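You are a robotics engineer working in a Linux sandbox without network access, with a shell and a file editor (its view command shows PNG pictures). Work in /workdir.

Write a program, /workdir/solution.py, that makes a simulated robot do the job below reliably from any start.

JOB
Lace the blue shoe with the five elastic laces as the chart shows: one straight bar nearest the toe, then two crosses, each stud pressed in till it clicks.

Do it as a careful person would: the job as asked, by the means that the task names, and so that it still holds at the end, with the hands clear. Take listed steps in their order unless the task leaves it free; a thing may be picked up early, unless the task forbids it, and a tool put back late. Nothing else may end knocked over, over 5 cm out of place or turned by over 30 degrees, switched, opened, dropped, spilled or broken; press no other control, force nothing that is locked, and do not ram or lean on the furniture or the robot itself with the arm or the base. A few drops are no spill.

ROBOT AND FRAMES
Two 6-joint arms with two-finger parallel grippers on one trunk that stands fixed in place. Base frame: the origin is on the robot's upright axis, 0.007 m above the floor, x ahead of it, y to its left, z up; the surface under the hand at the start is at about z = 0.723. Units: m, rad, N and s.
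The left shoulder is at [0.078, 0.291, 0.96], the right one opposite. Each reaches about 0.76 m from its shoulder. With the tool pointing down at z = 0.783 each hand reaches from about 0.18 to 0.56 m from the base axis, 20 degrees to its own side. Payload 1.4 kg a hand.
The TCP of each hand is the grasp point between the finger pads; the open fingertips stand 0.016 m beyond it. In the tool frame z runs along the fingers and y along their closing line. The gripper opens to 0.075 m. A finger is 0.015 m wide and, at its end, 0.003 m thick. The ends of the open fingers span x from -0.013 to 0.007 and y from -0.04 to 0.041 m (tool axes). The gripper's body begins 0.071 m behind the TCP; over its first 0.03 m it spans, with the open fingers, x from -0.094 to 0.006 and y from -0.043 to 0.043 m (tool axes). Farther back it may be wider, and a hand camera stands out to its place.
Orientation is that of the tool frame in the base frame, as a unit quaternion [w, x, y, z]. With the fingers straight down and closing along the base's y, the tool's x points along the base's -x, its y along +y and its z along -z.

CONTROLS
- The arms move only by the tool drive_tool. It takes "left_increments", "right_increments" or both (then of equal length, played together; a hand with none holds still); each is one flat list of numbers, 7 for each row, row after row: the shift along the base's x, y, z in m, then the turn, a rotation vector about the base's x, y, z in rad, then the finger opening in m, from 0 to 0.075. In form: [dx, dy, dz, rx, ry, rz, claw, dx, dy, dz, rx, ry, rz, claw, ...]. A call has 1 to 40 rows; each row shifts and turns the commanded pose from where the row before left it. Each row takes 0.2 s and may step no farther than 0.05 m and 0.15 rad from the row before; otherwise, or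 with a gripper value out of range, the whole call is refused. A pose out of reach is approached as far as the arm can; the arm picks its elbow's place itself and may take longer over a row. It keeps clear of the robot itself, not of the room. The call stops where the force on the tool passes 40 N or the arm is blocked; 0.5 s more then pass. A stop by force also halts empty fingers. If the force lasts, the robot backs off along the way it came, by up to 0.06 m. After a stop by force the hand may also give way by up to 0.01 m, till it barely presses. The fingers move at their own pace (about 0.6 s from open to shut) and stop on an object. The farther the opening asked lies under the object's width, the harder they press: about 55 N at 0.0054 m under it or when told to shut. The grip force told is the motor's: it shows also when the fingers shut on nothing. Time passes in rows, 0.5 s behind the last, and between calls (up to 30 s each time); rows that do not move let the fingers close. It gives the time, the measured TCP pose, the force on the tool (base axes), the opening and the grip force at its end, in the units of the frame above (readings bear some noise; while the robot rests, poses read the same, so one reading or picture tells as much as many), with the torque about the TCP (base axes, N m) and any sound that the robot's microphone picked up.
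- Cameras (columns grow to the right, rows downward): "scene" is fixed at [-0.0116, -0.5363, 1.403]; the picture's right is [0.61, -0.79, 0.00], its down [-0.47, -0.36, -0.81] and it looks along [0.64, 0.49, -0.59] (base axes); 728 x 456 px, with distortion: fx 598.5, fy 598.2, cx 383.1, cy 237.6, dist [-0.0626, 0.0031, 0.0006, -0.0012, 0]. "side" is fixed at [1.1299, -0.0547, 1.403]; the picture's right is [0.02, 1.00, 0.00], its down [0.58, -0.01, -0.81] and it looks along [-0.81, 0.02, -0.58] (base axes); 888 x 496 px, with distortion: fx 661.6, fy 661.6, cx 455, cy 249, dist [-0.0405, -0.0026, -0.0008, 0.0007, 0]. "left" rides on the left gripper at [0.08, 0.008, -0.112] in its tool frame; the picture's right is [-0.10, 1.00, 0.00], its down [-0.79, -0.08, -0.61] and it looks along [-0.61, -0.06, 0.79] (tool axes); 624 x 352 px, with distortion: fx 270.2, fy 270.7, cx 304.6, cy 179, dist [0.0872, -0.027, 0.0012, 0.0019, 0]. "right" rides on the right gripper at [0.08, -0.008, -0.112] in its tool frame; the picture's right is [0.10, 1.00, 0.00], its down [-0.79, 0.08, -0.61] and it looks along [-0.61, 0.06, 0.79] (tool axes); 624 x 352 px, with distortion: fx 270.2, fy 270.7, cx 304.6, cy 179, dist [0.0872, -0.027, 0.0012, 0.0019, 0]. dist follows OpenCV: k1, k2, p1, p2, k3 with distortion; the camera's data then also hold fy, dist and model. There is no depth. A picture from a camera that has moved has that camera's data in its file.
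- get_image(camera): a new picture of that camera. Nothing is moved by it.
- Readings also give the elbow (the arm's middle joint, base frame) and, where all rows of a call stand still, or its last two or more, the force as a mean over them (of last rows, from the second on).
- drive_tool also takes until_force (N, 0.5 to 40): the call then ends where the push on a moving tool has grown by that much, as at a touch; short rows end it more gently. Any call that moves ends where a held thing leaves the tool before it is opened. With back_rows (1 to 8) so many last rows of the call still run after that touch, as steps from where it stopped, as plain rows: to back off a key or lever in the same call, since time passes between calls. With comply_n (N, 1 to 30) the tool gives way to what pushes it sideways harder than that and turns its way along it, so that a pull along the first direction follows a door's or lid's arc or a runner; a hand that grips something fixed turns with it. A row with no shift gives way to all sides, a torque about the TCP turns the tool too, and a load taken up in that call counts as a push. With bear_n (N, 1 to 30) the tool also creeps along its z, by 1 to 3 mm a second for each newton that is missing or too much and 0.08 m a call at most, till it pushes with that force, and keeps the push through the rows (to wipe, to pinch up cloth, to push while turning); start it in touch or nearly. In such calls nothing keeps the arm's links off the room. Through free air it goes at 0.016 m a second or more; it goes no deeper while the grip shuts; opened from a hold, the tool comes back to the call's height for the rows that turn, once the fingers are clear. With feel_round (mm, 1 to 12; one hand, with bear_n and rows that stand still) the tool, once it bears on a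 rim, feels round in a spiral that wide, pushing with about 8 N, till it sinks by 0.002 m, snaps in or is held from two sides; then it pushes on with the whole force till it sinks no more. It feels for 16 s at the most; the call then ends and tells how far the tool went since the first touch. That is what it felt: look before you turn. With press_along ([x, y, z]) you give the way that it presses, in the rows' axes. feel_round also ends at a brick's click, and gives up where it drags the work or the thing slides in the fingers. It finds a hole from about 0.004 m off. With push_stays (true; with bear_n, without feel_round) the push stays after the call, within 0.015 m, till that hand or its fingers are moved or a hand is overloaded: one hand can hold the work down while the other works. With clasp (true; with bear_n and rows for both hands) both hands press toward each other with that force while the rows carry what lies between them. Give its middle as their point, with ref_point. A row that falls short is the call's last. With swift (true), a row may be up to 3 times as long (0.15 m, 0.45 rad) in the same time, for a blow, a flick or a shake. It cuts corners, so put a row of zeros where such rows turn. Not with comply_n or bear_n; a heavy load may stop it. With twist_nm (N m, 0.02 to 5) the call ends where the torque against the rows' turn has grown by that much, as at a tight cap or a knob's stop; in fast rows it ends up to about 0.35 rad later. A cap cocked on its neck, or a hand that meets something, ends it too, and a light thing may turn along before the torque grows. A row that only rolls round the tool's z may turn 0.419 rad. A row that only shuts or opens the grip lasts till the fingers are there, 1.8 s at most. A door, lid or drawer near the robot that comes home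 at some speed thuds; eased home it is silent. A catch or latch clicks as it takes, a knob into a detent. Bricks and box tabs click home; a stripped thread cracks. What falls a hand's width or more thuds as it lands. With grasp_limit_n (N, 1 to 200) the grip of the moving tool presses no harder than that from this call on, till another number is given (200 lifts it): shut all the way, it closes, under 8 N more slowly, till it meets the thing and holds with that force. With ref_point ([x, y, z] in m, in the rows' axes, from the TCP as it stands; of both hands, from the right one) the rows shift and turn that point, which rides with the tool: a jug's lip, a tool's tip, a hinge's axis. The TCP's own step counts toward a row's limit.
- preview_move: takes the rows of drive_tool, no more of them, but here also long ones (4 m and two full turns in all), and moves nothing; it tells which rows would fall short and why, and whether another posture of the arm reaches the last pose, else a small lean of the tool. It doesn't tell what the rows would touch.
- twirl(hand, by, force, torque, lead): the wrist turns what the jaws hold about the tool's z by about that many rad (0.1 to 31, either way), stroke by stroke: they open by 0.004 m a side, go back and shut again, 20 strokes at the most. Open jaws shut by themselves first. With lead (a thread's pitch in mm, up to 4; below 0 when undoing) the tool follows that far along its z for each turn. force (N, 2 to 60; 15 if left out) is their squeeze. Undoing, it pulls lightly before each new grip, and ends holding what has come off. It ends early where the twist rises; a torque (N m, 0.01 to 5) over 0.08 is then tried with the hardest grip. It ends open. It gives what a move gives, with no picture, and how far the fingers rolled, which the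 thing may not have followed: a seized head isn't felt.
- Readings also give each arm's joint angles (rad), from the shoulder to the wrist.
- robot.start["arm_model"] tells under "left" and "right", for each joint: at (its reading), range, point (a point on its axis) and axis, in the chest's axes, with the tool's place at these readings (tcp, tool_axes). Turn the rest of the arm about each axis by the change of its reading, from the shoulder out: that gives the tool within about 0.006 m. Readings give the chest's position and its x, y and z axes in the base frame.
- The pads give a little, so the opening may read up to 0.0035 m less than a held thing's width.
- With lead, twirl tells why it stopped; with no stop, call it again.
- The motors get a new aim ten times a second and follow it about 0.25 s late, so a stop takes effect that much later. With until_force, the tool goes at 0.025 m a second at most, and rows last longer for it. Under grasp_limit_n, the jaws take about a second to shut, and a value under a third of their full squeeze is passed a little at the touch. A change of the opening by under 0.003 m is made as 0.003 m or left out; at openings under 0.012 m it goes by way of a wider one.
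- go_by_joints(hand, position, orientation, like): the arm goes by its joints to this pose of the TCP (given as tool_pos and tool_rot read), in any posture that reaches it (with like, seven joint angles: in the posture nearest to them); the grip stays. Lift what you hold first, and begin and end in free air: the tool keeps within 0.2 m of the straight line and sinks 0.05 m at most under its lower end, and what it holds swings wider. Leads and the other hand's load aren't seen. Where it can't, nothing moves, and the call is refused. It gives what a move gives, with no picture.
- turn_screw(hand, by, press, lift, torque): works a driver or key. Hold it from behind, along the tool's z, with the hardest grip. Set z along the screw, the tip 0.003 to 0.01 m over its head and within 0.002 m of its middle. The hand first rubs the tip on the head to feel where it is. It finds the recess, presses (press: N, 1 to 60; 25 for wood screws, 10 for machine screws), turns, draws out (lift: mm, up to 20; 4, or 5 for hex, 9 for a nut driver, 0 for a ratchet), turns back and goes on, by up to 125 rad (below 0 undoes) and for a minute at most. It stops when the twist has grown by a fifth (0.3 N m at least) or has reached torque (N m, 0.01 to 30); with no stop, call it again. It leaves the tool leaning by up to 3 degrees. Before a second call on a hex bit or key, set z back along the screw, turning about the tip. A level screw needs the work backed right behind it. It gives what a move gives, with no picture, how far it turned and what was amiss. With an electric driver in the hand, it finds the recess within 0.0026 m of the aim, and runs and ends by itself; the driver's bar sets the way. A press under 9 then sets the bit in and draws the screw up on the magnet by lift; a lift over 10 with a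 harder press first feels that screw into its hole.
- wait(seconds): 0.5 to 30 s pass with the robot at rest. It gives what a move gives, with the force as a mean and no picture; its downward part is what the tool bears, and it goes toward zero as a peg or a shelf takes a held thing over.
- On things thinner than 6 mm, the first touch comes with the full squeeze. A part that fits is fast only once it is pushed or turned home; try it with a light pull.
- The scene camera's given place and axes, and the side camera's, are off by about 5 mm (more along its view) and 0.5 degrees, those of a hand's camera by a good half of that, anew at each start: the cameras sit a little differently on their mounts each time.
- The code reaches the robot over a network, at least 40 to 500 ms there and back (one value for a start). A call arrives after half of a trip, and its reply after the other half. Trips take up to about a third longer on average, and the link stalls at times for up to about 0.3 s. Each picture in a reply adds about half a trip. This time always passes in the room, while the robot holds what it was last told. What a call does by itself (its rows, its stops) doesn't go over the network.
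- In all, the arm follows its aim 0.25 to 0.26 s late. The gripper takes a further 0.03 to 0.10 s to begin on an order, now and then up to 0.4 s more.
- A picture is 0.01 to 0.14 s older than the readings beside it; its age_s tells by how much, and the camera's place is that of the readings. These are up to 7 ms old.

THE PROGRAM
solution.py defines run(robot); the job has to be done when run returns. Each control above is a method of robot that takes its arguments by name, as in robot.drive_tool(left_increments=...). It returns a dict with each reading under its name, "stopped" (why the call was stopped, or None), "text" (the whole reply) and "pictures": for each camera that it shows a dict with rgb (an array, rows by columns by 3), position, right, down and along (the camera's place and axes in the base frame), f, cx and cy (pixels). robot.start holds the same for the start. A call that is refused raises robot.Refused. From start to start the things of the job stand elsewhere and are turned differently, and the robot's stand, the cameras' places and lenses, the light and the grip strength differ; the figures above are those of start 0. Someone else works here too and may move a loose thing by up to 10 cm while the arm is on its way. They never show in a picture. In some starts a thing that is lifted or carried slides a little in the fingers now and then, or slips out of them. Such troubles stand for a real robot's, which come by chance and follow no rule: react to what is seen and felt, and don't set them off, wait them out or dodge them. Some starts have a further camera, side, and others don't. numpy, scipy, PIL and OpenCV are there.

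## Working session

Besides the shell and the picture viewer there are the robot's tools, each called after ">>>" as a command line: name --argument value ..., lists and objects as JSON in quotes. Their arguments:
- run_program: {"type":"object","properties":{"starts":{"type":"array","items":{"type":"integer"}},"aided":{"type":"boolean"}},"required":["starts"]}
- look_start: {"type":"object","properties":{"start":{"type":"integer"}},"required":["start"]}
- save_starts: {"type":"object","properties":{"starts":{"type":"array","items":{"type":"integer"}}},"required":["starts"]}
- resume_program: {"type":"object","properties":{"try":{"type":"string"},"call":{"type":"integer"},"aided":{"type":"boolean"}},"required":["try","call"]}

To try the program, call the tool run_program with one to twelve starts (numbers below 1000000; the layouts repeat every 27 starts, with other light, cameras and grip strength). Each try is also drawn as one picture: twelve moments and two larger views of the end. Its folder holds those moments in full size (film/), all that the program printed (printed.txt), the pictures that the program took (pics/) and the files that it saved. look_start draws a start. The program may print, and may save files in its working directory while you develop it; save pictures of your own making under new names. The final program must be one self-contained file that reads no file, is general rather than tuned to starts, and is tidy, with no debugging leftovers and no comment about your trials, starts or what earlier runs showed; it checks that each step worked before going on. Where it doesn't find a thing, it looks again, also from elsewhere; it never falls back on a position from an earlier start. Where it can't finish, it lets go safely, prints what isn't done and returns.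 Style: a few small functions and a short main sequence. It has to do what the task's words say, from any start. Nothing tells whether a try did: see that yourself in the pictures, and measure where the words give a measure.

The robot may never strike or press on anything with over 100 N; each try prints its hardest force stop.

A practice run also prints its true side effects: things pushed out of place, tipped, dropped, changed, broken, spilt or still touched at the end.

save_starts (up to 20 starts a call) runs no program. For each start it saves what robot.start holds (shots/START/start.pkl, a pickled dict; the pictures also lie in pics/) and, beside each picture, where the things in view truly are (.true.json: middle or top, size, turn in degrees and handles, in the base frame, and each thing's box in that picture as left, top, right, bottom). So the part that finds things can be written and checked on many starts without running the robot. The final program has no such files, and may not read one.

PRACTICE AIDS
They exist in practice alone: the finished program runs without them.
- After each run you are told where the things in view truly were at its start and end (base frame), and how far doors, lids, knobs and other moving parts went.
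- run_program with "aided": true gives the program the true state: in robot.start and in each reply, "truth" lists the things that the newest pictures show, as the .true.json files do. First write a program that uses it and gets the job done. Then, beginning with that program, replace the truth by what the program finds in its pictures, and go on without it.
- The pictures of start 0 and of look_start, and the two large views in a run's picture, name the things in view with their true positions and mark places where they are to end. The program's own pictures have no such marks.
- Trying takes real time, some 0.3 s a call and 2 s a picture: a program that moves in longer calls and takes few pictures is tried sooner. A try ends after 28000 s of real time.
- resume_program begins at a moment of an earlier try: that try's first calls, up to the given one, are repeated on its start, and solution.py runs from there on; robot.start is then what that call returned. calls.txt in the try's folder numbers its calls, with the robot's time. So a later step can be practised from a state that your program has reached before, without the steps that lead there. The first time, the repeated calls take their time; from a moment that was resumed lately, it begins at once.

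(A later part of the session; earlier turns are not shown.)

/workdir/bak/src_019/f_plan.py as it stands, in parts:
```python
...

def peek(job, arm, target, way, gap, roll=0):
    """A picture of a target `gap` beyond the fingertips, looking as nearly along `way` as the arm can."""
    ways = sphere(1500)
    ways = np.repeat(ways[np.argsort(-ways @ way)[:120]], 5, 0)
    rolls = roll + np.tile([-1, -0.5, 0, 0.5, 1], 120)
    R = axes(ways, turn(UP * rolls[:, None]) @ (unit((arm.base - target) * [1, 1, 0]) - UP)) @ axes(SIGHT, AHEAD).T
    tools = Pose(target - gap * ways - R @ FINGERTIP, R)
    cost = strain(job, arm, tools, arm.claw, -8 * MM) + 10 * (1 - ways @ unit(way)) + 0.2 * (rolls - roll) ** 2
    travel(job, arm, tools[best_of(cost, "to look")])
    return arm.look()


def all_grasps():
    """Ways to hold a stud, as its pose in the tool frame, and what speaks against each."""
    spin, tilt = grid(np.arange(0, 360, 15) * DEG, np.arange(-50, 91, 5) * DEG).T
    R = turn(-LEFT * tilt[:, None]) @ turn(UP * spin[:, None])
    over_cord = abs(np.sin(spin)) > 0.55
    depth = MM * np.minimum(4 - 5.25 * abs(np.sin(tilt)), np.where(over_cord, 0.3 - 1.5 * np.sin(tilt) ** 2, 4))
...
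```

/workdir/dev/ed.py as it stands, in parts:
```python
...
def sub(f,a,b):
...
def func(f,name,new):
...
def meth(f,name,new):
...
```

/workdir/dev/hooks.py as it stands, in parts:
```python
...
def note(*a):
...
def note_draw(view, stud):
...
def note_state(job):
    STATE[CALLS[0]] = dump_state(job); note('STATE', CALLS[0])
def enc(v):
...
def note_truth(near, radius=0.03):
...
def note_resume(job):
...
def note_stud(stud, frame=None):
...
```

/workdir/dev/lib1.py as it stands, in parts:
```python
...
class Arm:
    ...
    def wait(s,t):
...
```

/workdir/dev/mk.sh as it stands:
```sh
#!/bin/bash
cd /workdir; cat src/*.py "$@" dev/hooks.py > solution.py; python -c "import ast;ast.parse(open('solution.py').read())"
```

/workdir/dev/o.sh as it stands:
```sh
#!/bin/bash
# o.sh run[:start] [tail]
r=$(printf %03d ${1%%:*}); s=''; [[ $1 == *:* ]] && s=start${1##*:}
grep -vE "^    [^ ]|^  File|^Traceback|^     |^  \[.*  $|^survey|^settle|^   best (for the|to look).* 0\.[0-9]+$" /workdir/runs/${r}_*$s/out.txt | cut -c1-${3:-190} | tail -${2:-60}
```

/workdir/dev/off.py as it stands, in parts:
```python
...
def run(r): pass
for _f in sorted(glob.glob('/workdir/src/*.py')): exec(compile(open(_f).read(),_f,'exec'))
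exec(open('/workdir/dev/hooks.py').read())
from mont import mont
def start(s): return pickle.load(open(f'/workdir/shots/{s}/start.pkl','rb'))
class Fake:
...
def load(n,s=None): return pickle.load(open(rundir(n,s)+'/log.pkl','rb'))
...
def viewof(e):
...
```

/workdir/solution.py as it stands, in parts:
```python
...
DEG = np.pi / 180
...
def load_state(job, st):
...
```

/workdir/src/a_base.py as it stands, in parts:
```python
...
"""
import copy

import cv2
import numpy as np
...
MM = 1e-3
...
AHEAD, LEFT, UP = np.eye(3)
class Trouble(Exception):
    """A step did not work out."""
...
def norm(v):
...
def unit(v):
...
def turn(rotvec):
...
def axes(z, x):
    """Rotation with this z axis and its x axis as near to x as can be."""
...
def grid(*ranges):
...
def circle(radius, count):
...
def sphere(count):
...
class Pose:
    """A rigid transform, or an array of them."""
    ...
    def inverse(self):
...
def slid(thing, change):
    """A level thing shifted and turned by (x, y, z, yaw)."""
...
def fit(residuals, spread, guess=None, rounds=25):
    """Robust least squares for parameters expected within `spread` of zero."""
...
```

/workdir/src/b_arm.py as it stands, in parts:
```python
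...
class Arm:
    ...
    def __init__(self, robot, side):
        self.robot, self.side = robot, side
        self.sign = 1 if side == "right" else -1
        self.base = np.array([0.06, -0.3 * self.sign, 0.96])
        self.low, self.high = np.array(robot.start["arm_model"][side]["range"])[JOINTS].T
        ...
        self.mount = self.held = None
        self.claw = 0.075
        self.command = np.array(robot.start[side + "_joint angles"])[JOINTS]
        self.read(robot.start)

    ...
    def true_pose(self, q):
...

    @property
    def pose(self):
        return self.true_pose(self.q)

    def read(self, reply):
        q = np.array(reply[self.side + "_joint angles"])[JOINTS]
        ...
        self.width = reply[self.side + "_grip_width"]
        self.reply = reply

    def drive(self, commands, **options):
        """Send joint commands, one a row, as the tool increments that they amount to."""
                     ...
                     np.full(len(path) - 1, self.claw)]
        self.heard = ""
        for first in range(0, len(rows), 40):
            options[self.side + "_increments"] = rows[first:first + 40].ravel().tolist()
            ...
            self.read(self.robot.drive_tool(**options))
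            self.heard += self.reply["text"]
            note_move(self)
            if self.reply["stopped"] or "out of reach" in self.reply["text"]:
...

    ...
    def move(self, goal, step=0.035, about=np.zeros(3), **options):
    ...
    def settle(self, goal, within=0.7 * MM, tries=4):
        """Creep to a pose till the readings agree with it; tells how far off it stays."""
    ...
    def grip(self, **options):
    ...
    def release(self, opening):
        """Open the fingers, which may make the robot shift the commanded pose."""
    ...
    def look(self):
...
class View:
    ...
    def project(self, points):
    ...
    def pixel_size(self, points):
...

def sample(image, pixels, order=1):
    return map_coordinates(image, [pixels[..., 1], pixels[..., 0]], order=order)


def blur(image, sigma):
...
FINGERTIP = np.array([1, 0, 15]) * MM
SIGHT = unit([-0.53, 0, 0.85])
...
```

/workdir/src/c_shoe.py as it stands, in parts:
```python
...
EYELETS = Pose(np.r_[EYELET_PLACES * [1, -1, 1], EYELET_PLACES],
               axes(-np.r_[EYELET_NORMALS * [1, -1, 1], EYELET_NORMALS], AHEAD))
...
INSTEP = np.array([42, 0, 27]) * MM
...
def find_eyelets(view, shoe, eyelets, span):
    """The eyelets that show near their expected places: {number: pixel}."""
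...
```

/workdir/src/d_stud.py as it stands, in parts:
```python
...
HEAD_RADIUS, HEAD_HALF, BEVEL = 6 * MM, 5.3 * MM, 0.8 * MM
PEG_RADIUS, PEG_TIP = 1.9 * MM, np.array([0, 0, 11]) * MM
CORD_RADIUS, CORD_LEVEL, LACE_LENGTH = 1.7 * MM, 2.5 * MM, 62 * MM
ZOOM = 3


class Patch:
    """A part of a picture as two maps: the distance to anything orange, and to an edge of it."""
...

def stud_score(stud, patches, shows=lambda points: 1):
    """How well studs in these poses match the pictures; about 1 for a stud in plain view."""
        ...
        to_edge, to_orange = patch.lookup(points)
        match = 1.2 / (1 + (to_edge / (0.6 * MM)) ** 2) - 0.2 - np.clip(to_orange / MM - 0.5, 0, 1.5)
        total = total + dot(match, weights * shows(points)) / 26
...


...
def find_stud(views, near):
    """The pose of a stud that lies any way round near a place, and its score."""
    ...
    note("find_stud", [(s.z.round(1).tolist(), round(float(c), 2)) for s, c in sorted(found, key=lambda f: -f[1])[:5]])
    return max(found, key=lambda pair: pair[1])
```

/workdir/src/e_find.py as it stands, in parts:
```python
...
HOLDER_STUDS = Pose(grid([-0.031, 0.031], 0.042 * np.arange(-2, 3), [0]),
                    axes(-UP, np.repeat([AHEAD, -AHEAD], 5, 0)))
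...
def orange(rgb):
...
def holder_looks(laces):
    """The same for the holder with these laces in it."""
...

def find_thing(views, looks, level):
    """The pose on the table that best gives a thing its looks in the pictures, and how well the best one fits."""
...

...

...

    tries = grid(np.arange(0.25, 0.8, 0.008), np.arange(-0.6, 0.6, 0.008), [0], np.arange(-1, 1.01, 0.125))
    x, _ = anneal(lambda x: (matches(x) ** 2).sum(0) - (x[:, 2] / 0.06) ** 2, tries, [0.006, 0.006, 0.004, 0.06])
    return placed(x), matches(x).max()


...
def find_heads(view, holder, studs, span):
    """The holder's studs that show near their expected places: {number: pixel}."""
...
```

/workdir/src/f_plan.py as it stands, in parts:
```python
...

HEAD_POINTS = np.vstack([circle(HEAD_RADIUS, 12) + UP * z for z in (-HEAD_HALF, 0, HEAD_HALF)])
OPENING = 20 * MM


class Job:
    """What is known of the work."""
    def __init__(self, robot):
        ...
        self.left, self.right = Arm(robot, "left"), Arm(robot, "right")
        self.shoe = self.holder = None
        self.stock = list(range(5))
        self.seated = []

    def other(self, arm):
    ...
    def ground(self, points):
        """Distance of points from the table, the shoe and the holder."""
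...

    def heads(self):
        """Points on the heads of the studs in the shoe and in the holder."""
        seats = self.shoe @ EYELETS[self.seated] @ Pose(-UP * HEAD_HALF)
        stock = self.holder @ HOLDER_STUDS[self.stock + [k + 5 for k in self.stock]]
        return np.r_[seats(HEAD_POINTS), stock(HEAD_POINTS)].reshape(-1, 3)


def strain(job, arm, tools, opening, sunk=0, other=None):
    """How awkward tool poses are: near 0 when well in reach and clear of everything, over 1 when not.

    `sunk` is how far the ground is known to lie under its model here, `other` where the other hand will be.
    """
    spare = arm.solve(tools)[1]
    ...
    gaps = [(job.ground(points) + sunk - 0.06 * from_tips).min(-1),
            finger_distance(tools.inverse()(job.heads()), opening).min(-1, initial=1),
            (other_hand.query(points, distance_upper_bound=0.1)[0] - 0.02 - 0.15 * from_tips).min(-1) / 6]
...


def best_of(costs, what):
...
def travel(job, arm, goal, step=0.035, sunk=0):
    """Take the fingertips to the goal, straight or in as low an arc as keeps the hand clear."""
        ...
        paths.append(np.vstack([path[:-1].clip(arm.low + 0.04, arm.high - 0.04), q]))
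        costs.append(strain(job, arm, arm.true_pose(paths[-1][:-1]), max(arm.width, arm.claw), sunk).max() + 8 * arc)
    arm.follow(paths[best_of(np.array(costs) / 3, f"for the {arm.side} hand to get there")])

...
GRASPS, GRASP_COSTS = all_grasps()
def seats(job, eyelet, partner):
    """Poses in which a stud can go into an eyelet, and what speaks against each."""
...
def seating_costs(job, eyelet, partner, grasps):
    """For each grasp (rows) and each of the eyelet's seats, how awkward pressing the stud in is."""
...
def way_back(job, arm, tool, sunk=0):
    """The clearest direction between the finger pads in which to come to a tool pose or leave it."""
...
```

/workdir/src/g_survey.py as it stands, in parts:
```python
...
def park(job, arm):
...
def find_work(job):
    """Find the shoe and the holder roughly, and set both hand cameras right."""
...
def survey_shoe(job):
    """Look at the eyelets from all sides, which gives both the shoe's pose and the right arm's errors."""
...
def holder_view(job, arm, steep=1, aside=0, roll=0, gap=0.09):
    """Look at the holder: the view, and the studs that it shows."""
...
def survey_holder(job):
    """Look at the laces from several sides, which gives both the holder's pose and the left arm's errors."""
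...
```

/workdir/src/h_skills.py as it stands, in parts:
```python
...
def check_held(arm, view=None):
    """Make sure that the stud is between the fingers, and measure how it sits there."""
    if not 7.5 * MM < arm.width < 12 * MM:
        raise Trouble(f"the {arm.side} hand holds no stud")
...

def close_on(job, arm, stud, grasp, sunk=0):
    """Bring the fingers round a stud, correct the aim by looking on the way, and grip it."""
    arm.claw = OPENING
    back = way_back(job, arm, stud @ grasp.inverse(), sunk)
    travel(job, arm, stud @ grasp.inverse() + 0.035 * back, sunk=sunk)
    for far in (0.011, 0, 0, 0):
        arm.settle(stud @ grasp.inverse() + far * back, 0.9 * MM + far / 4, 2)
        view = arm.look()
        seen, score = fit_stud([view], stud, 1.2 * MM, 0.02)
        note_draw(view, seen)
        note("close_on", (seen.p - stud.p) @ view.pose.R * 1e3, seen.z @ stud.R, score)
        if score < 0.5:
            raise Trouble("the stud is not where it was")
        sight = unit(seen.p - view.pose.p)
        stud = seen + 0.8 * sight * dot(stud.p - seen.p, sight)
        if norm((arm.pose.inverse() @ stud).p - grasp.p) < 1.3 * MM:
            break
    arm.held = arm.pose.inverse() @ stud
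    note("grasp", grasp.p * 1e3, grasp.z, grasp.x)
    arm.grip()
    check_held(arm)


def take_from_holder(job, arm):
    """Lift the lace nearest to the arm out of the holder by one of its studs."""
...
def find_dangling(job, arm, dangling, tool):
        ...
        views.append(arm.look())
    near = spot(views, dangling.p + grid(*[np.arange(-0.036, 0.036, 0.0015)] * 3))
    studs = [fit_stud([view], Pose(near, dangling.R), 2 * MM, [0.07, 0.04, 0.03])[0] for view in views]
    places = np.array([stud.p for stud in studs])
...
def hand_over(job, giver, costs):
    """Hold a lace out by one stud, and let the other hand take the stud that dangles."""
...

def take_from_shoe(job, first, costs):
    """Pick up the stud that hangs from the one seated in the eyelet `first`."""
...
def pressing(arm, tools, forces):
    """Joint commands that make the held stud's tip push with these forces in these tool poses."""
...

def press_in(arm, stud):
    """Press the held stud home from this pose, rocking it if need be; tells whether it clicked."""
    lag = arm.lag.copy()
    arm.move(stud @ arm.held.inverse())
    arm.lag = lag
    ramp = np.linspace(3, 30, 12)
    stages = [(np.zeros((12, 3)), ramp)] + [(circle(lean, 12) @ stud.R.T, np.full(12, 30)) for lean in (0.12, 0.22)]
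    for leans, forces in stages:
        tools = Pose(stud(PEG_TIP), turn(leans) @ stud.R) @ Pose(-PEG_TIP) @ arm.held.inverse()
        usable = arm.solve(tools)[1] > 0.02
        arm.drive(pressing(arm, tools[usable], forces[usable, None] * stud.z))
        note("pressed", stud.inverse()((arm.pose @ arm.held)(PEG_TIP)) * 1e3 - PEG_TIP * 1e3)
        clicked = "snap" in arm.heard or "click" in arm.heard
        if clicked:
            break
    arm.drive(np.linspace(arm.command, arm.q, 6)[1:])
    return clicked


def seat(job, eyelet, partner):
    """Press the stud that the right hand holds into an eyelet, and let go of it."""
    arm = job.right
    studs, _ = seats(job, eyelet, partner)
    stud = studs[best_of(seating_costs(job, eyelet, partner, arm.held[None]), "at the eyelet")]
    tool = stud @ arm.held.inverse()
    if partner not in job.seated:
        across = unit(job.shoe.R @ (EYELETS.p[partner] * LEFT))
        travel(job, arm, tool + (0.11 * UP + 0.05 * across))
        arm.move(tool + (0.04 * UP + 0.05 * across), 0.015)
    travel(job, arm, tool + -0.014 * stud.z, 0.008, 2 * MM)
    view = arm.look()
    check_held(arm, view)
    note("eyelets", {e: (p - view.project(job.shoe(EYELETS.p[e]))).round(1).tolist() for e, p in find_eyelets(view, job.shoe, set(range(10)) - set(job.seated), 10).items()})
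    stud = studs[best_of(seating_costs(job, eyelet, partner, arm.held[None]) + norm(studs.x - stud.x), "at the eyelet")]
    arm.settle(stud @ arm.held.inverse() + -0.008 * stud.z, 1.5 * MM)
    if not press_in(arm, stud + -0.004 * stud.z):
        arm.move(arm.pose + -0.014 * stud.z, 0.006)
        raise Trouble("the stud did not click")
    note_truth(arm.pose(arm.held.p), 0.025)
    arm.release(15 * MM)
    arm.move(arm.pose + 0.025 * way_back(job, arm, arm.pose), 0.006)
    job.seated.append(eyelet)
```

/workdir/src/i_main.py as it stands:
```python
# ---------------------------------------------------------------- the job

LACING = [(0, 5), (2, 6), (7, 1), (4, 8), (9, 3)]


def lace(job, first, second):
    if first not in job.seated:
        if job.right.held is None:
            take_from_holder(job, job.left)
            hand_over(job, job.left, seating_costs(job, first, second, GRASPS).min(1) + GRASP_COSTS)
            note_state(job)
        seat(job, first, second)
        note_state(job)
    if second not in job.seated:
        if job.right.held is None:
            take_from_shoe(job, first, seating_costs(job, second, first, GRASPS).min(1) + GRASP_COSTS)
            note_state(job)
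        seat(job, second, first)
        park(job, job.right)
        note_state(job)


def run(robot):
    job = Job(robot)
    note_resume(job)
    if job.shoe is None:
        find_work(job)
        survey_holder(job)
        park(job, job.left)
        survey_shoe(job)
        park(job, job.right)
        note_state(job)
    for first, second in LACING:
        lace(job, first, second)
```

View /workdir/runs/027_start1/film.png

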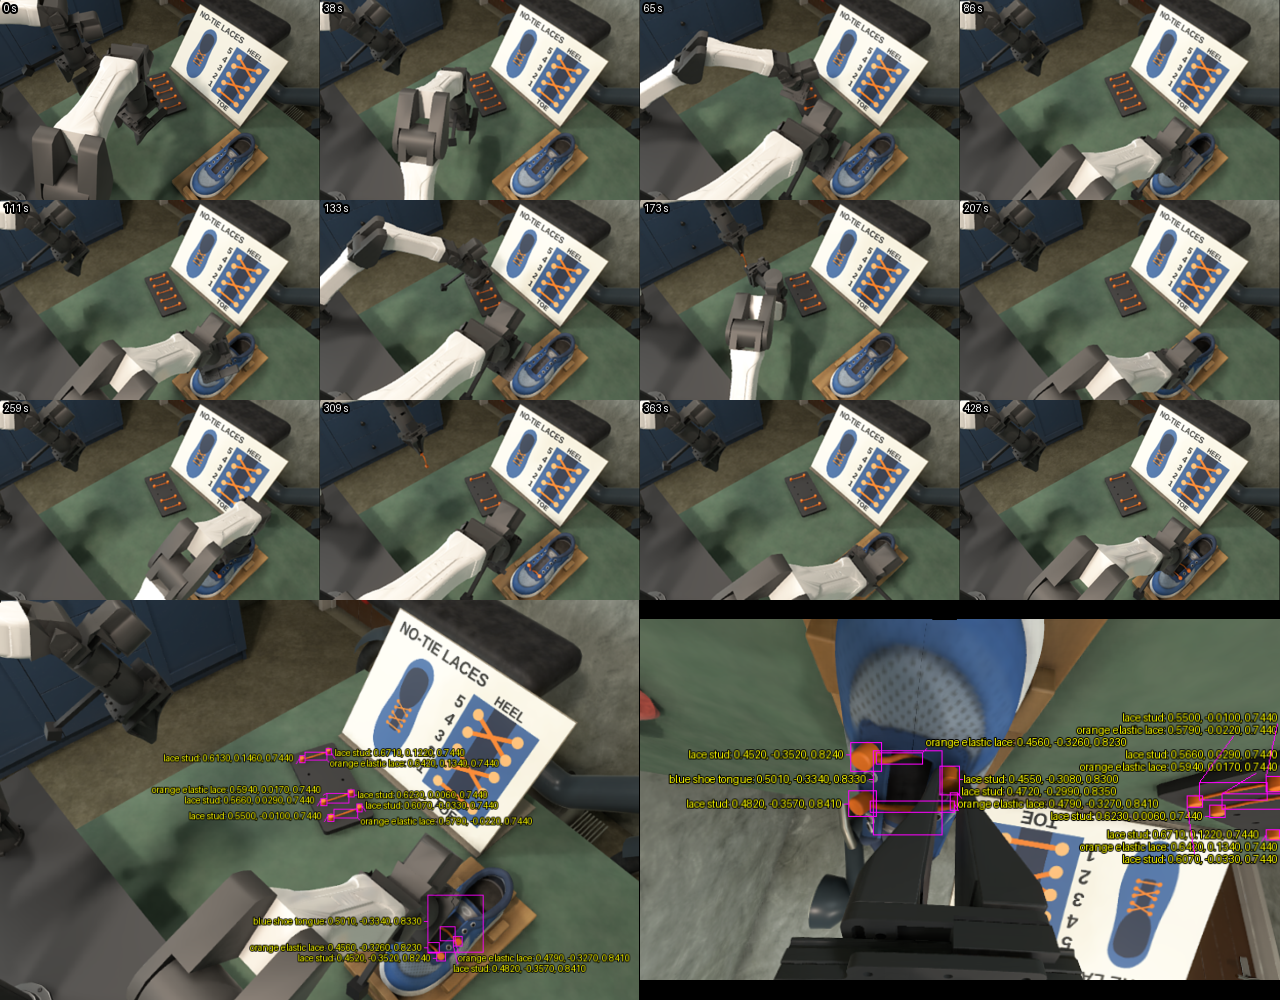

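```bash
cd /workdir && cp -r src bak/src_027 && cat > /tmp/e1.py <<'E'
exec(open('/workdir/dev/ed.py').read())
sub('a_base.py','import copy\n','import copy\nfrom contextlib import suppress\n')
# ---- arm
sub('b_arm.py','''        self.claw = 0.075
        self.command = np''','''        self.claw, self.clicked = 0.075, False
        self.command = np''')
sub('b_arm.py','''        self.reply = reply
''','''        self.clicked |= "snap" in reply["text"] or "click" in reply["text"]
        self.reply = reply
''')
sub('b_arm.py','''        self.heard = ""
''','')
sub('b_arm.py','''            self.heard += self.reply["text"]
''','')
sub('b_arm.py','''    def read(self, reply):''','''    @property
    def holding(self):
        return self.held is not None and 7.5 * MM < self.width < 12 * MM

    def read(self, reply):''')
sub('b_arm.py','''def sample(image''','''def realign(view, thing, marks, found, spread):
    """A level thing slid so that its marks come to the pixels where they were found."""
    pixels = np.reshape(list(found.values()), (-1, 2))
    return slid(thing, fit(lambda x: view.project(slid(thing, x)(marks[list(found)])) - pixels, spread))


def sample(image''')
# ---- studs
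sub('d_stud.py','ZOOM = 3\n','''HEAD_POINTS = np.vstack([circle(HEAD_RADIUS, 12) + UP * z for z in (-HEAD_HALF, 0, HEAD_HALF)])
STUD_POINTS = np.r_[HEAD_POINTS, [PEG_TIP]]
ZOOM = 3
''')
sub('f_plan.py','HEAD_POINTS = np.vstack([circle(HEAD_RADIUS, 12) + UP * z for z in (-HEAD_HALF, 0, HEAD_HALF)])\n','')
func('d_stud.py','spot','''
def refind(view, stud):
    """The stud shifted across the line of sight to where the picture shows it."""
    steps = np.arange(-5, 5.1, 0.25) * MM
    tries = stud + grid(steps, steps, [0]) @ axes(stud.p - view.pose.p, view.pose.x).T
    scores = stud_score(tries, [Patch(view, stud.p, 0.025)])
    best = np.argmax(scores - (norm(tries.p - stud.p) / 0.012) ** 2)
    note_draw(view, tries[best])
    note("refind", (tries.p[best] - stud.p) @ view.pose.R * 1e3, scores[best])
    if scores[best] < 0.2:
        raise Trouble("the stud is not where it was")
    return tries[best]


def spot(views, places, known=()):
    """The place where the pictures most agree on a stud's head other than the known ones, and how clear it is."""
    total = 0
    for view in views:
        r, g, b = np.moveaxis(blur(view.rgb, 1), -1, 0)
        image = np.clip(np.minimum(r - g, 2 * (g - b)) / (r + 30), 0, 1)
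        for head in known:
            cv2.fillConvexPoly(image, cv2.convexHull(view.project(head).round().astype(np.int32)), 0)
        pixels, size = view.project(places)[:, None], view.pixel_size(places)[:, None, None]
        inner, outer = (np.sort(sample(image, pixels + circle(radius, 10)[:, :2] / size, 0), 1)
                        for radius in (4.5 * MM, 8.5 * MM))
        total = total + np.sqrt(np.maximum(inner[:, :6].mean(1) - outer[:, 3:8].mean(1), 0))
    note("spot", places[total.argmax()] * 1e3, total.max() / len(views))
    return places[total.argmax()], total.max() / len(views)
''')
sub('d_stud.py','''    return max(found, key=lambda pair: pair[1])''','''    return max(found, key=lambda pair: pair[1] - 0.04 * pair[0].z @ UP)''')
# ---- planning
sub('f_plan.py','''        self.shoe = self.holder = None
''','''        self.shoe = self.holder = self.dropped = None
''')
meth('f_plan.py','heads','''
    def heads(self):
        """Points on the head of each stud in the shoe and in the holder."""
        seated = self.shoe @ EYELETS[self.seated] @ Pose(-UP * HEAD_HALF)
        stock = self.holder @ HOLDER_STUDS[self.stock + [k + 5 for k in self.stock]]
        return np.r_[seated(HEAD_POINTS), stock(HEAD_POINTS)]

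    def clearance(self, points):
        """Distance of points from the ground and the studs in it."""
        to_studs = norm(points[..., None, :] - self.heads().mean(1)).min(-1, initial=1) - HEAD_RADIUS
        return np.minimum(self.ground(points), to_studs)
''')
sub('f_plan.py','tools.inverse()(job.heads())','tools.inverse()(job.heads().reshape(-1, 3))')
sub('f_plan.py','''        costs.append(strain(job, arm, arm.true_pose(paths[-1][:-1]), max(arm.width, arm.claw), sunk).max() + 8 * arc)
''','''        tools = arm.true_pose(paths[-1][:-1])
        scraping = arm.held is not None and job.clearance((tools @ arm.held)(STUD_POINTS)).min() + sunk < MM
        costs.append(strain(job, arm, tools, max(arm.width, arm.claw), sunk).max() + 8 * arc + 0.2 * scraping)
''')
func('f_plan.py','peek','''
def peek(job, arm, target, way, gap, roll=0):
    """A picture of a target `gap` beyond the fingertips, looking as nearly along `way` as the arm can.

    The camera keeps to the side of the arm's base, turned by `roll`.
    """
    side = turn(UP * roll) @ unit((arm.base - target) * [1, 1, 0]) - UP
    ways = sphere(1500)
    ways = np.repeat(ways[np.argsort(-ways @ way)[:250]], 5, 0)
    rolls = np.tile([-1, -0.5, 0, 0.5, 1], 250)
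    R = axes(ways, side) @ turn(UP * rolls[:, None]) @ axes(SIGHT, AHEAD).T
    tools = Pose(target - gap * ways - R @ FINGERTIP, R)
    rise = np.min([(job.ground(target - far * ways) - job.ground(target[None])) / far for far in (0.02, 0.06)], 0)
    cost = 10 * (1 - ways @ unit(way)) + 0.2 * rolls ** 2 + 10 * np.maximum(0.3 - rise, 0)
    travel(job, arm, tools[best_of(cost + strain(job, arm, tools, arm.claw, -8 * MM), "to look")])
    return arm.look()
''')
# ---- finding
sub('e_find.py','def find_thing(views, looks, level):','def find_thing(views, looks, level, leeway=0.06):')
sub('e_find.py','''(x[:, 2] / 0.06) ** 2, tries, [0.006, 0.006, 0.004, 0.06])''','''(x[:, 2] / leeway) ** 2, tries,
                  [0.006, 0.006, leeway / 15, 0.06])''')
s=open('/workdir/src/g_survey.py').read().rstrip('\n')+'''


def check_holder(job, arm):
    """See where the holder stands now, and which laces are in it."""
    for steep in (0.6, 0.9, 0.45):
        view = holder_view(job, arm, steep)
        found = find_heads(view, job.holder, list(range(10)), 22)
        laces = [k for k in range(5) if k in found and k + 5 in found]
        if laces and len(found) >= 2 * len(job.stock) - 2:
            break
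        job.holder, _ = find_thing([view], holder_looks(job.stock), job.holder.p[2], 0.1 * MM)
    job.holder = realign(view, job.holder, HOLDER_STUDS.p, found, [0.02, 0.02, 0.2 * MM, 0.2])
    note("holder", job.holder.p * 1e3, sorted(found), job.stock)
    job.stock = laces
    if not laces:
        job.dropped = job.holder.p
        raise Trouble("no lace is in the holder")


def resting_places(job, near, reach):
    """Places within reach of a point where a loose stud's head may lie."""
    places = near + grid(*[np.linspace(-reach, reach, 90)] * 3)
    places = places[norm(places - near) < reach]
    places = places[abs(job.ground(places) - 0.009) < 0.011]
    return places[job.clearance(places) > np.minimum(job.ground(places) - MM, 3 * MM)]


def find_loose(job, arm, target, places):
    """The pose of a stud that lies at one of these places, from views of all its sides."""
    arm.claw, views = 0.075, []
    for ahead, aside in [(0.4, 0), (0.6, 1.3), (2, 0), (0.6, -1.3)]:
        views.append(peek(job, arm, target, job.shoe.R @ [ahead, aside, -1], 0.035))
        place, clear = spot(views, places, job.heads())
        target = place if clear > 0.25 else target
    stud, score = find_stud(views, place)
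    local = job.shoe.inverse() @ stud
    note("loose", local.p * 1e3, local.z, local.x, score)
    [note_draw(view, stud) for view in views]
    note_stud(stud)
    if clear < 0.2 or score < 0.3:
        raise Trouble("the loose stud cannot be made out")
    return stud


def find_dropped(job):
    """Look in ever wider circles for a lace that has slipped from a hand: the nearer arm and a stud's place."""
    for aside in [0, *circle(0.1, 5), *circle(0.2, 9)]:
        level = job.holder.p[2] + 0.03
        near = np.clip(job.dropped + aside, [0.28, -0.55, level], [job.holder.p[0] - 0.03, 0.55, level])
        arm = job.left if near[1] > -0.08 else job.right
        park(job, job.other(arm))
        arm.claw = 0.015
        view = peek(job, arm, near, unit(near - arm.base) - 0.5 * UP, 0.12)
        place, clear = spot([view], resting_places(job, near, 0.14), job.heads())
        if clear > 0.45:
            return arm, place
    raise Trouble("the dropped lace is nowhere to be seen")


'''
open('/workdir/src/g_survey.py','w').write(s)
# ---- skills
sub('h_skills.py','''    if not 7.5 * MM < arm.width < 12 * MM:''','''    if not arm.holding:''')
func('h_skills.py','close_on','''
def close_on(job, arm, stud, grasp, sunk=0):
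    """Bring the fingers round a stud, correct the aim by looking on the way, and grip it."""
    arm.claw = OPENING
    back = way_back(job, arm, stud @ grasp.inverse(), sunk)
    note("grasp", grasp.p * 1e3, grasp.z, grasp.x)
    travel(job, arm, stud @ grasp.inverse() + 0.035 * back, sunk=sunk)
    for far in (0.011, 0, 0, 0):
        arm.settle(stud @ grasp.inverse() + far * back, 0.9 * MM + far / 4, 2)
        stud = refind(arm.look(), stud)
        if norm((arm.pose.inverse() @ stud).p - grasp.p) < 1.3 * MM:
            break
    arm.held = arm.pose.inverse() @ stud
    arm.grip()
    check_held(arm)


def lift(job, arm):
    """Draw a lace straight up till it hangs free, and bring it nearer."""
    arm.move(arm.pose + 0.015 * UP, 0.006)
    arm.move(arm.pose + 0.06 * UP, 0.012)
    travel(job, arm, arm.pose + (0.05 * UP + 0.4 * (0.38 - arm.pose.p[0]) * AHEAD))
''')
func('h_skills.py','take_from_holder','''
def take_from_holder(job, costs):
    """Lift the handiest lace out of the holder by one of its studs."""
    check_holder(job, job.left)
    studs = job.holder @ HOLDER_STUDS[job.stock]
    tools = studs[:, None] @ GRASPS.inverse()
    lean = 3 * norm(tools.z - unit(0.7 * job.holder.x - UP)) ** 2
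    cost = np.array([[strain(job, arm, tools[k], OPENING, MM) + extra + norm(studs.p[k] - arm.base)
                      for k in range(len(job.stock))] for arm, extra in ((job.left, 0), (job.right, 2 + costs / 3))])
    side, k, grasp = np.unravel_index(best_of(cost + lean, "at the holder"), cost.shape)
    arm = (job.left, job.right)[side]
    park(job, job.other(arm))
    close_on(job, arm, studs[k], GRASPS[grasp], MM)
    del job.stock[k]
    lift(job, arm)
''')
sub('h_skills.py','''    near = spot(views, dangling.p + grid(*[np.arange(-0.036, 0.036, 0.0015)] * 3))
''','''    near, clear = spot(views, dangling.p + grid(*[np.arange(-0.036, 0.036, 0.0015)] * 3))
    if clear < 0.25:
        raise Trouble("the dangling stud cannot be made out")
''')
func('h_skills.py','take_from_shoe','''
def take_loose(job, arm, stud, costs):
    sunk = max(-job.ground(stud(STUD_POINTS)).min(), -2 * MM)
    cost = costs + strain(job, arm, stud @ GRASPS.inverse(), OPENING, sunk)
    close_on(job, arm, stud, GRASPS[best_of(cost, "to pick up the stud")], sunk)


def take_from_shoe(job, partner, costs):
    """Pick up the stud that hangs from the one seated in the eyelet `partner`."""
    arm, anchor = job.right, EYELETS.p[partner]
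    likely = job.shoe(anchor * [1, -1.6, 1] - [0.02, 0, 0.008])
    stud = find_loose(job, arm, likely, resting_places(job, job.shoe(anchor), 0.072))
    take_loose(job, arm, stud, costs)
    ways = 0.01 * sphere(200)
    arm.move(arm.pose + ways[np.argmax(job.clearance(stud.p + ways) + 0.5 * ways @ UP)], 0.005)


def take_dropped(job, costs):
    arm, place = find_dropped(job)
    stud = find_loose(job, arm, place, resting_places(job, place, 0.03))
    take_loose(job, arm, stud, costs if arm is job.right else GRASP_COSTS / 3)
    job.dropped = None
    lift(job, arm)
''')
func('h_skills.py','press_in','''
def press_in(arm, stud):
    """Press the held stud home from this pose, harder and rocking it if need be, till it clicks."""
    lag, arm.clicked = arm.lag.copy(), False
    arm.move(stud @ arm.held.inverse())
    arm.lag = lag
    stages = np.array([(0, 3), (0, 30), (0, 38), (0.15, 36), (-0.15, 36), (0.33, 36), (-0.33, 36)])
    for before, stage in zip(stages, stages[1:]):
        leans, forces = np.linspace(before, stage, 12).T[..., None]
        tools = Pose(stud(PEG_TIP), turn(leans * arm.pose.y) @ stud.R) @ Pose(-PEG_TIP) @ arm.held.inverse()
        arm.drive(pressing(arm, tools, forces * stud.z))
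        note("pressed", stud.inverse()((arm.pose @ arm.held)(PEG_TIP)) * 1e3 - PEG_TIP * 1e3)
        if arm.clicked:
            break
    arm.drive(np.linspace(arm.command, arm.q, 6)[1:])


def bring_over(job, eyelet, partner):
    """Carry the held stud to just over its eyelet; gives the pose that it will have in there."""
    arm = job.right
    studs, _ = seats(job, eyelet, partner)
    stud = studs[best_of(seating_costs(job, eyelet, partner, arm.held[None]), "at the eyelet")]
    tool = stud @ arm.held.inverse()
    if partner not in job.seated and norm(tool.p - arm.pose.p) > 0.03:
        across = unit(job.shoe.R @ (EYELETS.p[partner] * LEFT))
        travel(job, arm, tool + (0.11 * UP + 0.05 * across))
        arm.move(tool + (0.04 * UP + 0.05 * across), 0.015)
    travel(job, arm, tool + -0.014 * stud.z, 0.008, 2 * MM)
    view = arm.look()
    check_held(arm, view)
    found = find_eyelets(view, job.shoe, set(range(10)) - set(job.seated), 10)
    shoe = realign(view, job.shoe, EYELETS.p, found, [2 * MM, 2 * MM, 2 * MM, 0.005])
    note("eyelets", sorted(found), (shoe.p - job.shoe.p) * 1e3)
    stud = studs[best_of(seating_costs(job, eyelet, partner, arm.held[None]) + norm(studs.x - stud.x), "at the eyelet")]
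    return shoe @ job.shoe.inverse() @ stud


def let_go(job, arm):
    arm.release(15 * MM)
    arm.move(arm.pose + 0.025 * way_back(job, arm, arm.pose), 0.006)


def check_seated(job):
    """Make sure that each eyelet that has clicked shows a stud."""
    job.right.claw = 0.075
    view = peek(job, job.right, job.shoe(INSTEP), job.shoe.R @ [0.6, 0, -1], 0.06)
    pixels = view.project((job.shoe @ EYELETS)(circle(3 * MM, 12) - UP * HEAD_HALF))
    filled = sample(orange(blur(view.rgb, 0.8)).astype(float), pixels).mean(1)
    note("filled", filled)
    empty = [e for e in job.seated if filled[e] < 0.3]
    job.seated = [e for e in job.seated if e not in empty]
    if empty:
        raise Trouble("a stud has come out again")
''')
func('h_skills.py','seat','''
def seat(job, eyelet, partner):
    """Press the stud that the right hand holds into an eyelet; if it will not go in, give it up for a new grip."""
    arm = job.right
    for _ in range(2):
        if seating_costs(job, eyelet, partner, arm.held[None]).min() > 5:
            break
        stud = bring_over(job, eyelet, partner)
        arm.settle(stud @ arm.held.inverse() + -0.008 * stud.z, 1.5 * MM)
        with suppress(Trouble):
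            press_in(arm, stud + -0.004 * stud.z)
        note_truth(arm.pose(arm.held.p), 0.012)
        if arm.clicked:
            job.seated.append(eyelet)
            let_go(job, arm)
            return check_seated(job)
        arm.move(arm.pose + -0.014 * stud.z, 0.006)
    note("REGRIP")
    if partner in job.seated:
        let_go(job, arm)
    else:
        lift(job, arm)
        hand_over(job, arm, GRASP_COSTS)
''')
open('/workdir/src/i_main.py','w').write('''# ---------------------------------------------------------------- the job

LACING = [(0, 5), (2, 6), (7, 1), (4, 8), (9, 3)]
PARTNERS = {a: b for pair in LACING for a, b in (pair, pair[::-1])}


def advance(job, eyelet):
    """Take the next step that brings a stud into this eyelet."""
    partner = PARTNERS[eyelet]
    if job.right.holding:
        return seat(job, eyelet, partner)
    costs = np.minimum(seating_costs(job, eyelet, partner, GRASPS).min(1) + GRASP_COSTS, 4)
    if job.left.holding:
        hand_over(job, job.left, costs)
    elif partner in job.seated:
        take_from_shoe(job, partner, costs)
    elif job.dropped is not None:
        take_dropped(job, costs)
    else:
        take_from_holder(job, costs)


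def recover(job, eyelet):
    """After a trouble, note a lace that has been lost and take the empty hands out of the way."""
    for arm in (job.left, job.right):
        if not arm.holding:
            if arm.carried and not job.other(arm).holding and PARTNERS[eyelet] not in job.seated:
                job.dropped = arm.pose(FINGERTIP)
            with suppress(Trouble):
                let_go(job, arm)
            with suppress(Trouble):
                park(job, arm)


def lace(job):
    for _ in range(70):
        eyelet = next((e for e in PARTNERS if e not in job.seated), None)
        if eyelet is None:
            return
        note("==== eyelet", eyelet)
        note_state(job)
        try:
            advance(job, eyelet)
        except Trouble as trouble:
            print(f"Trying again: {trouble}.")
            note_trouble(job)
            recover(job, eyelet)
    raise Trouble("too many steps went wrong")


def run(robot):
    job = Job(robot)
    note_resume(job)
    if job.shoe is None:
        find_work(job)
        survey_holder(job)
        park(job, job.left)
        survey_shoe(job)
    lace(job)
    park(job, job.right)


''')
E
python /tmp/e1.py && grep -n "side=" src/*.py | head; grep -n "text" shots/0/start.pkl | head -1; python - <<'E'
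import pickle
s=pickle.load(open('/workdir/shots/0/start.pkl','rb')); print(s.keys()); print(s['text'][-300:])
E
```

```text
src/g_survey.py:59:def holder_view(job, arm, steep=1, aside=0, roll=0, gap=0.09):
dict_keys(['stopped', 'text', 'time', 'left_tool_pos', 'left_tool_rot', 'left_force', 'left_ft_torque', 'left_grip_width', 'left_gripper_force', 'left_joint angles', 'left_elbow', 'right_tool_pos', 'right_tool_rot', 'right_force', 'right_ft_torque', 'right_grip_width', 'right_gripper_force', 'right_joint angles', 'right_elbow', 'chest position', 'chest axes', 'pictures', 'arm_model'])
]
right_ft_torque: [0.03, 0.01, 0.01]
right_grip_width: 0.075
right_gripper_force: 0.0
right_joint angles: [0.738, 0.215, 0.0, 1.583, 1.342, 1.573, 0.716]
right_elbow: [0.1161, -0.2491, 1.2181]
chest position: [-0.0001, -0.0003, 0.9599]
chest axes: [[1.0, 0.0, 0.0], [0.0, 1.0, 0.0], [0.0, 0.0, 1.0]]grep: shots/0/start.pkl: binary file matches
```

```bash
cd /workdir && cat > /tmp/e2.py <<'E'
exec(open('/workdir/dev/ed.py').read())
import glob
for f in glob.glob('/workdir/src/*.py'):
    s=open(f).read(); open(f,'w').write(s.replace('job.dropped','job.astray').replace('self.dropped','self.astray'))
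sub('f_plan.py','''        self.shoe = self.holder = self.astray = None
        self.stock = list(range(5))
        self.seated = []
''','''        self.shoe = self.holder = None
        self.stock = list(range(5))  # the laces in the holder
        self.seated = []  # the eyelets with a stud in them
        self.astray = None  # where a lace between holder and shoe was last known to be
''')
sub('h_skills.py','''    del job.stock[k]
''','''    del job.stock[k]
    job.astray = studs.p[k]
''')
sub('h_skills.py','''    job.astray = None
    lift(job, arm)''','''    lift(job, arm)''')
sub('h_skills.py','''    if empty:
''','''    job.astray = job.shoe(INSTEP) if empty else None
    if empty:
''')
sub('h_skills.py','''            job.seated.append(eyelet)
''','''            job.seated, job.astray = job.seated + [eyelet], None
''')
sub('h_skills.py','''    job.seated = [e for e in job.seated if e not in empty]
    job.astray = job.shoe(INSTEP) if empty else None
    if empty:
''','''    if empty:
        job.seated, job.astray = [e for e in job.seated if e not in empty], job.shoe(INSTEP)
''')
func('i_main.py','recover','''
def recover(job):
    """After a trouble, note where a lace has been lost and take the empty hands out of the way."""
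    for arm in (job.left, job.right):
        arm.read(job.robot.wait(seconds=0.5))
        if not arm.holding:
            if arm.held is not None and job.astray is not None:
                job.astray = arm.pose(FINGERTIP)
            with suppress(Trouble):
                let_go(job, arm)
            with suppress(Trouble):
                park(job, arm)
''')
sub('i_main.py','recover(job, eyelet)','recover(job)')
sub('h_skills.py','''    arm.release(15 * MM)
''','''    arm.release(max(arm.claw, 15 * MM))
''')
E
python /tmp/e2.py; cat >> dev/hooks.py <<'E'
TROUBLES = [0]
def note_trouble(job):
    TROUBLES[0] += 1
    note('!!!! TROUBLE', sys.exc_info()[1], '<'.join(f.name for f in traceback.extract_tb(sys.exc_info()[2])[::-1]))
    if TROUBLES[0] > globals().get('MAX_TROUBLES', 5): raise RuntimeError('enough')
E
sed -i 's/\^  \\\[\.\*  \$/^  \\[.*  $|^STATE/' dev/o.sh; cat dev/o.sh | tail -1 | cut -c1-150
python - <<'E'
import re
s=open('/workdir/dev/hooks.py').read()
s=s.replace("note('STATE', CALLS[0])","note('==== STATE', CALLS[0], 'seated', job.seated)")
open('/workdir/dev/hooks.py','w').write(s)
s=open('/workdir/src/i_main.py').read().replace('        note("==== eyelet", eyelet)\n','')
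open('/workdir/src/i_main.py','w').write(s)
E
dev/mk.sh; python -m pyflakes solution.py 2>&1 | head; cat /tmp/t7.py | head -30
```

```text
grep -vE "^    [^ ]|^  File|^Traceback|^     |^  \[.*  $|^STATE|^survey|^settle|^   best (for the|to look).* 0\.[0-9]+$" /workdir/runs/${r}_*$s/out.tx
python3.13: No module named pyflakes
exec(open('/workdir/dev/off.py').read()); exec(open('/workdir/dev/x0.py').read())
def mkjob(s):
    job=Job(Fake(s)); T=json.load(open(f'shots/{s}/pics/000_scene.true.json'))['things']
    views=[View(p) for p in job.robot.start['pictures'].values()]
    job.shoe, _ = find_thing(views, shoe_looks(), TABLE_ABOUT + TABLE_BELOW_SHOE)
    job.holder, _ = find_thing(views, holder_looks(job.stock), TABLE_ABOUT + TABLE_BELOW_HOLDER)
    try: job.shoe=true_shoe(T)
    except Exception: pass
    job.holder.p[2]=job.shoe.p[2]-0.059
    return job
def gname(g): 
    th=np.arctan2(-g.z[0],g.z[2]); R=turn(LEFT*th)@g.R; return 'phi %d th %d'%(round(np.arctan2(R[1,0],R[0,0])/DEG),round(th/DEG))
if __name__=='__main__':
  for s in (6,18):
    job=mkjob(s); job.left.width=job.right.width=0.01
    job.left.q=job.left.solve(Pose([0.3,0.3,0.95],axes([0.4,0,-1],-AHEAD)))[0]
    C=[]
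    for e,p,seated in ((0,5,[]),(2,6,[0,5,7,1]),(7,1,[0,5,2,6]),(4,8,[0,1,2,3,5,6,7,9]),(9,3,[0,1,2,4,5,6,7,8])):
        job.seated=seated; t=time.time(); c=seating_costs(job,e,p,GRASPS).min(1)+GRASP_COSTS; C.append(c)
        print(s,e,round(time.time()-t,1),gname(GRASPS[c.argmin()]),c.min().round(2))
        if s==6 and e in (2,4): print(c.reshape(24,-1)[:,:17:2].T.clip(0,9).round(1))
    for P in ([0.42,0.05,0.9],[0.36,0.08,0.9],[0.38,0.0,0.9],[0.40,0.08,0.86]):
        res=[]
        for al in np.arange(-180,-59,20)*DEG:
            u=turn(UP*al)@AHEAD; B=Pose(P,axes(-u,UP))
            for be in (-0.4,0,0.4):
                A=Pose(B.p+UP*0.051-u*0.017,turn(np.cross(UP,u)*be)@axes(-UP,u)); g=Pose(FINGERTIP,turn(LEFT*0.65)@turn(UP*np.pi)); G=A@g.inverse()
                if job.left.solve(G)[1]<0.1: continue
                res.append((round(al/DEG),be,strain(job,job.right,B@GRASPS.inverse(),OPENING,other=G)))
        R=np.array([r[2] for r in res]); out=[]
```

```bash
cd /workdir && cat > dev/lint.py <<'E'
import ast,sys,builtins,symtable,re
src=open(sys.argv[1] if len(sys.argv)>1 else '/workdir/solution.py').read()
top=symtable.symtable(src,'s','exec'); defined={s.get_name() for s in top.get_symbols() if s.is_assigned() or s.is_imported() or s.is_namespace()}
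used=set()
def walk(t):
    for s in t.get_symbols():
        if s.is_referenced() and (s.is_global() or t is top):
            used.add(s.get_name())
            if s.get_name() not in defined and not hasattr(builtins,s.get_name()): print('UNDEFINED',s.get_name(),'in',t.get_name())
        if t is not top and t.get_type()=='function' and s.is_local() and not s.is_referenced() and s.get_name() not in('_','self','.0') and not any(s.get_name() in c.get_identifiers() for c in t.get_children()): print('unused local',s.get_name(),'in',t.get_name())
    for c in t.get_children(): walk(c)
walk(top); print('unused globals',sorted(defined-used))
E
python dev/lint.py; cat > /tmp/t1.py <<'E'
exec(open('/workdir/dev/off.py').read())
def jobof(D,call,s):
    job=Job(Fake(s)); load_state(job,D['state'][call]); return job
for s,call,calls,cl in ((1,158,(160,162,164),()),(2,89,(91,93,95),(98,101,103)),(6,90,(92,94,96),(99,101,102))):
    D=load(27,s); job=jobof(D,call,s)
    V=[viewof(e) for e in D['log'] if e['call'] in calls]
    t=time.time(); P=resting_places(job,job.shoe(EYELETS.p[job.seated[-1]]),0.072); print(len(P),time.time()-t)
    for n in (1,2,3): p,c=spot(V[:n],P,job.heads())
    print(time.time()-t, job.shoe.inverse()(p)*1e3)
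    st,sc=find_stud(V,p); print(time.time()-t); l=job.shoe.inverse()@st; print(l.p*1e3,l.z,l.x)
    for e in D['log']:
        if e['call'] in cl: refind(viewof(e),st)
    e=PARTNERS[job.seated[-1]]
    t=time.time(); costs=np.minimum(seating_costs(job, e, PARTNERS[e], GRASPS).min(1) + GRASP_COSTS, 4); print(time.time()-t)
    sunk = max(-job.ground(st(STUD_POINTS)).min(), -2 * MM); sn=strain(job, job.right, st @ GRASPS.inverse(), OPENING, sunk); c=costs+sn
    def gname(g): 
        th=np.arctan2(-g.z[0],g.z[2]); R=turn(LEFT*th)@g.R; return 'phi %d th %d'%(round(np.arctan2(R[1,0],R[0,0])/DEG),round(th/DEG))
    print('sunk',sunk,[(gname(GRASPS[k]),costs[k].round(2),sn[k].round(2)) for k in np.argsort(c)[:4]])
E
python /tmp/t1.py
```

```text
unused local score in anneal
unused local end in follow
unused local slide in pixels
unused local change in outlines
unused local opening in hand_points
unused local x in hand_points
unused local view in facing
unused local least in facing
unused local placed in facing
unused local points in lambda
unused local r in orange
unused local studs in seating_costs
unused local costs in seating_costs
unused local cameras in misses
unused local points in misses
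unused local miss in survey_holder
unused local extra in take_from_holder
unused local near in find_dangling
UNDEFINED SAVED in note_resume
unused local job in note_trouble
unused globals ['contextlib', 'time']
98071 0.2039954662322998
spot [ 473.4  -288.49  838.54] 0.629
spot [ 479.87 -291.72  828.83] 0.611
spot [ 479.87 -291.72  828.83] 0.604
0.810631275177002 [27.75 35.28 23.54]
find_stud [([-0.6, -0.5, -0.6], 0.98), ([1.0, -0.2, -0.1], 0.7), ([0.8, -0.6, -0.3], 0.7), ([-0.7, 0.1, 0.7], 0.67), ([0.2, -0.8, 0.6], 0.66)]
4.426795482635498
[27.93 35.64 22.71] [-0.56 -0.6  -0.57] [ 0.26 -0.79  0.56]
2.7571091651916504
sunk 0.0005910014851834308 [('phi -90 th -35', np.float64(0.84), np.float64(0.63)), ('phi -90 th -40', np.float64(1.47), np.float64(0.1)), ('phi -105 th -40', np.float64(1.42), np.float64(0.16)), ('phi -75 th -40', np.float64(1.64), np.float64(0.29))]
100811 0.20433378219604492
spot [ 406.92 -143.47  832.62] 0.615
spot [ 413.4  -146.71  821.29] 0.568
spot [ 411.78 -145.09  822.91] 0.564
0.822131872177124 [-24.72  28.48   8.41]
find_stud [([1.0, 0.2, -0.1], 0.95), ([-0.2, -0.8, -0.6], 0.78), ([-0.2, -0.7, -0.7], 0.78), ([-0.2, -0.7, -0.7], 0.78), ([0.2, 0.8, 0.6], 0.74)]
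4.463297367095947
[-23.89  27.92   7.59] [ 0.87  0.48 -0.07] [ 0.48 -0.84  0.23]
refind [ 0.25 -1.73 -0.24] 0.664
refind [ 0.   -2.24 -0.2 ] 0.314
refind [ 0.5  -2.24 -0.18] 0.144Traceback (most recent call last):
  File "/tmp/t1.py", line 12, in <module>
    if e['call'] in cl: refind(viewof(e),st)
                        ~~~~~~^^^^^^^^^^^^^^
  File "/workdir/src/d_stud.py", line 96, in refind
    raise Trouble("the stud is not where it was")
Trouble: the stud is not where it was
```

```bash
cd /workdir && cat > /tmp/e3.py <<'E'
exec(open('/workdir/dev/ed.py').read())
sub('d_stud.py','def stud_score(stud, patches, shows=lambda points: 1):','def stud_score(stud, patches, shows=lambda points: 1, strict=1.5):')
sub('d_stud.py','np.clip(to_orange / MM - 0.5, 0, 1.5)','np.clip(to_orange / MM - 0.5, 0, strict)')
sub('d_stud.py','[Patch(view, stud.p, 0.025)])','[Patch(view, stud.p, 0.025)], strict=0.3)')
E
python /tmp/e3.py; python /tmp/t1.py | grep -E "refind|sunk"; sed -i "/unused local/d" dev/lint.py; dev/mk.sh; python dev/lint.py
```

```text
sunk 0.0005910014851834308 [('phi -90 th -35', np.float64(0.84), np.float64(0.63)), ('phi -90 th -40', np.float64(1.47), np.float64(0.1)), ('phi -105 th -40', np.float64(1.42), np.float64(0.16)), ('phi -75 th -40', np.float64(1.64), np.float64(0.29))]
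refind [ 0.25 -1.73 -0.24] 0.679
refind [-0.   -2.49 -0.22] 0.471
refind [ 0.5  -2.24 -0.18] 0.38
sunk 0.0002442993443291384 [('phi -75 th 25', np.float64(0.42), np.float64(0.67)), ('phi -75 th 30', np.float64(0.54), np.float64(0.55)), ('phi -75 th 20', np.float64(0.31), np.float64(0.79)), ('phi -75 th 35', np.float64(0.72), np.float64(0.45))]
refind [-1.25 -1.73 -0.26] 0.434
refind [-1.25 -1.99 -0.19] 0.326
sunk 0.00017141080696227973 [('phi -90 th 25', np.float64(0.51), np.float64(1.44)), ('phi -90 th 30', np.float64(0.9), np.float64(1.14)), ('phi -90 th 20', np.float64(0.32), np.float64(1.76)), ('phi -90 th 35', np.float64(1.26), np.float64(0.87))]
UNDEFINED SAVED in note_resume
unused globals ['contextlib', 'time']
```

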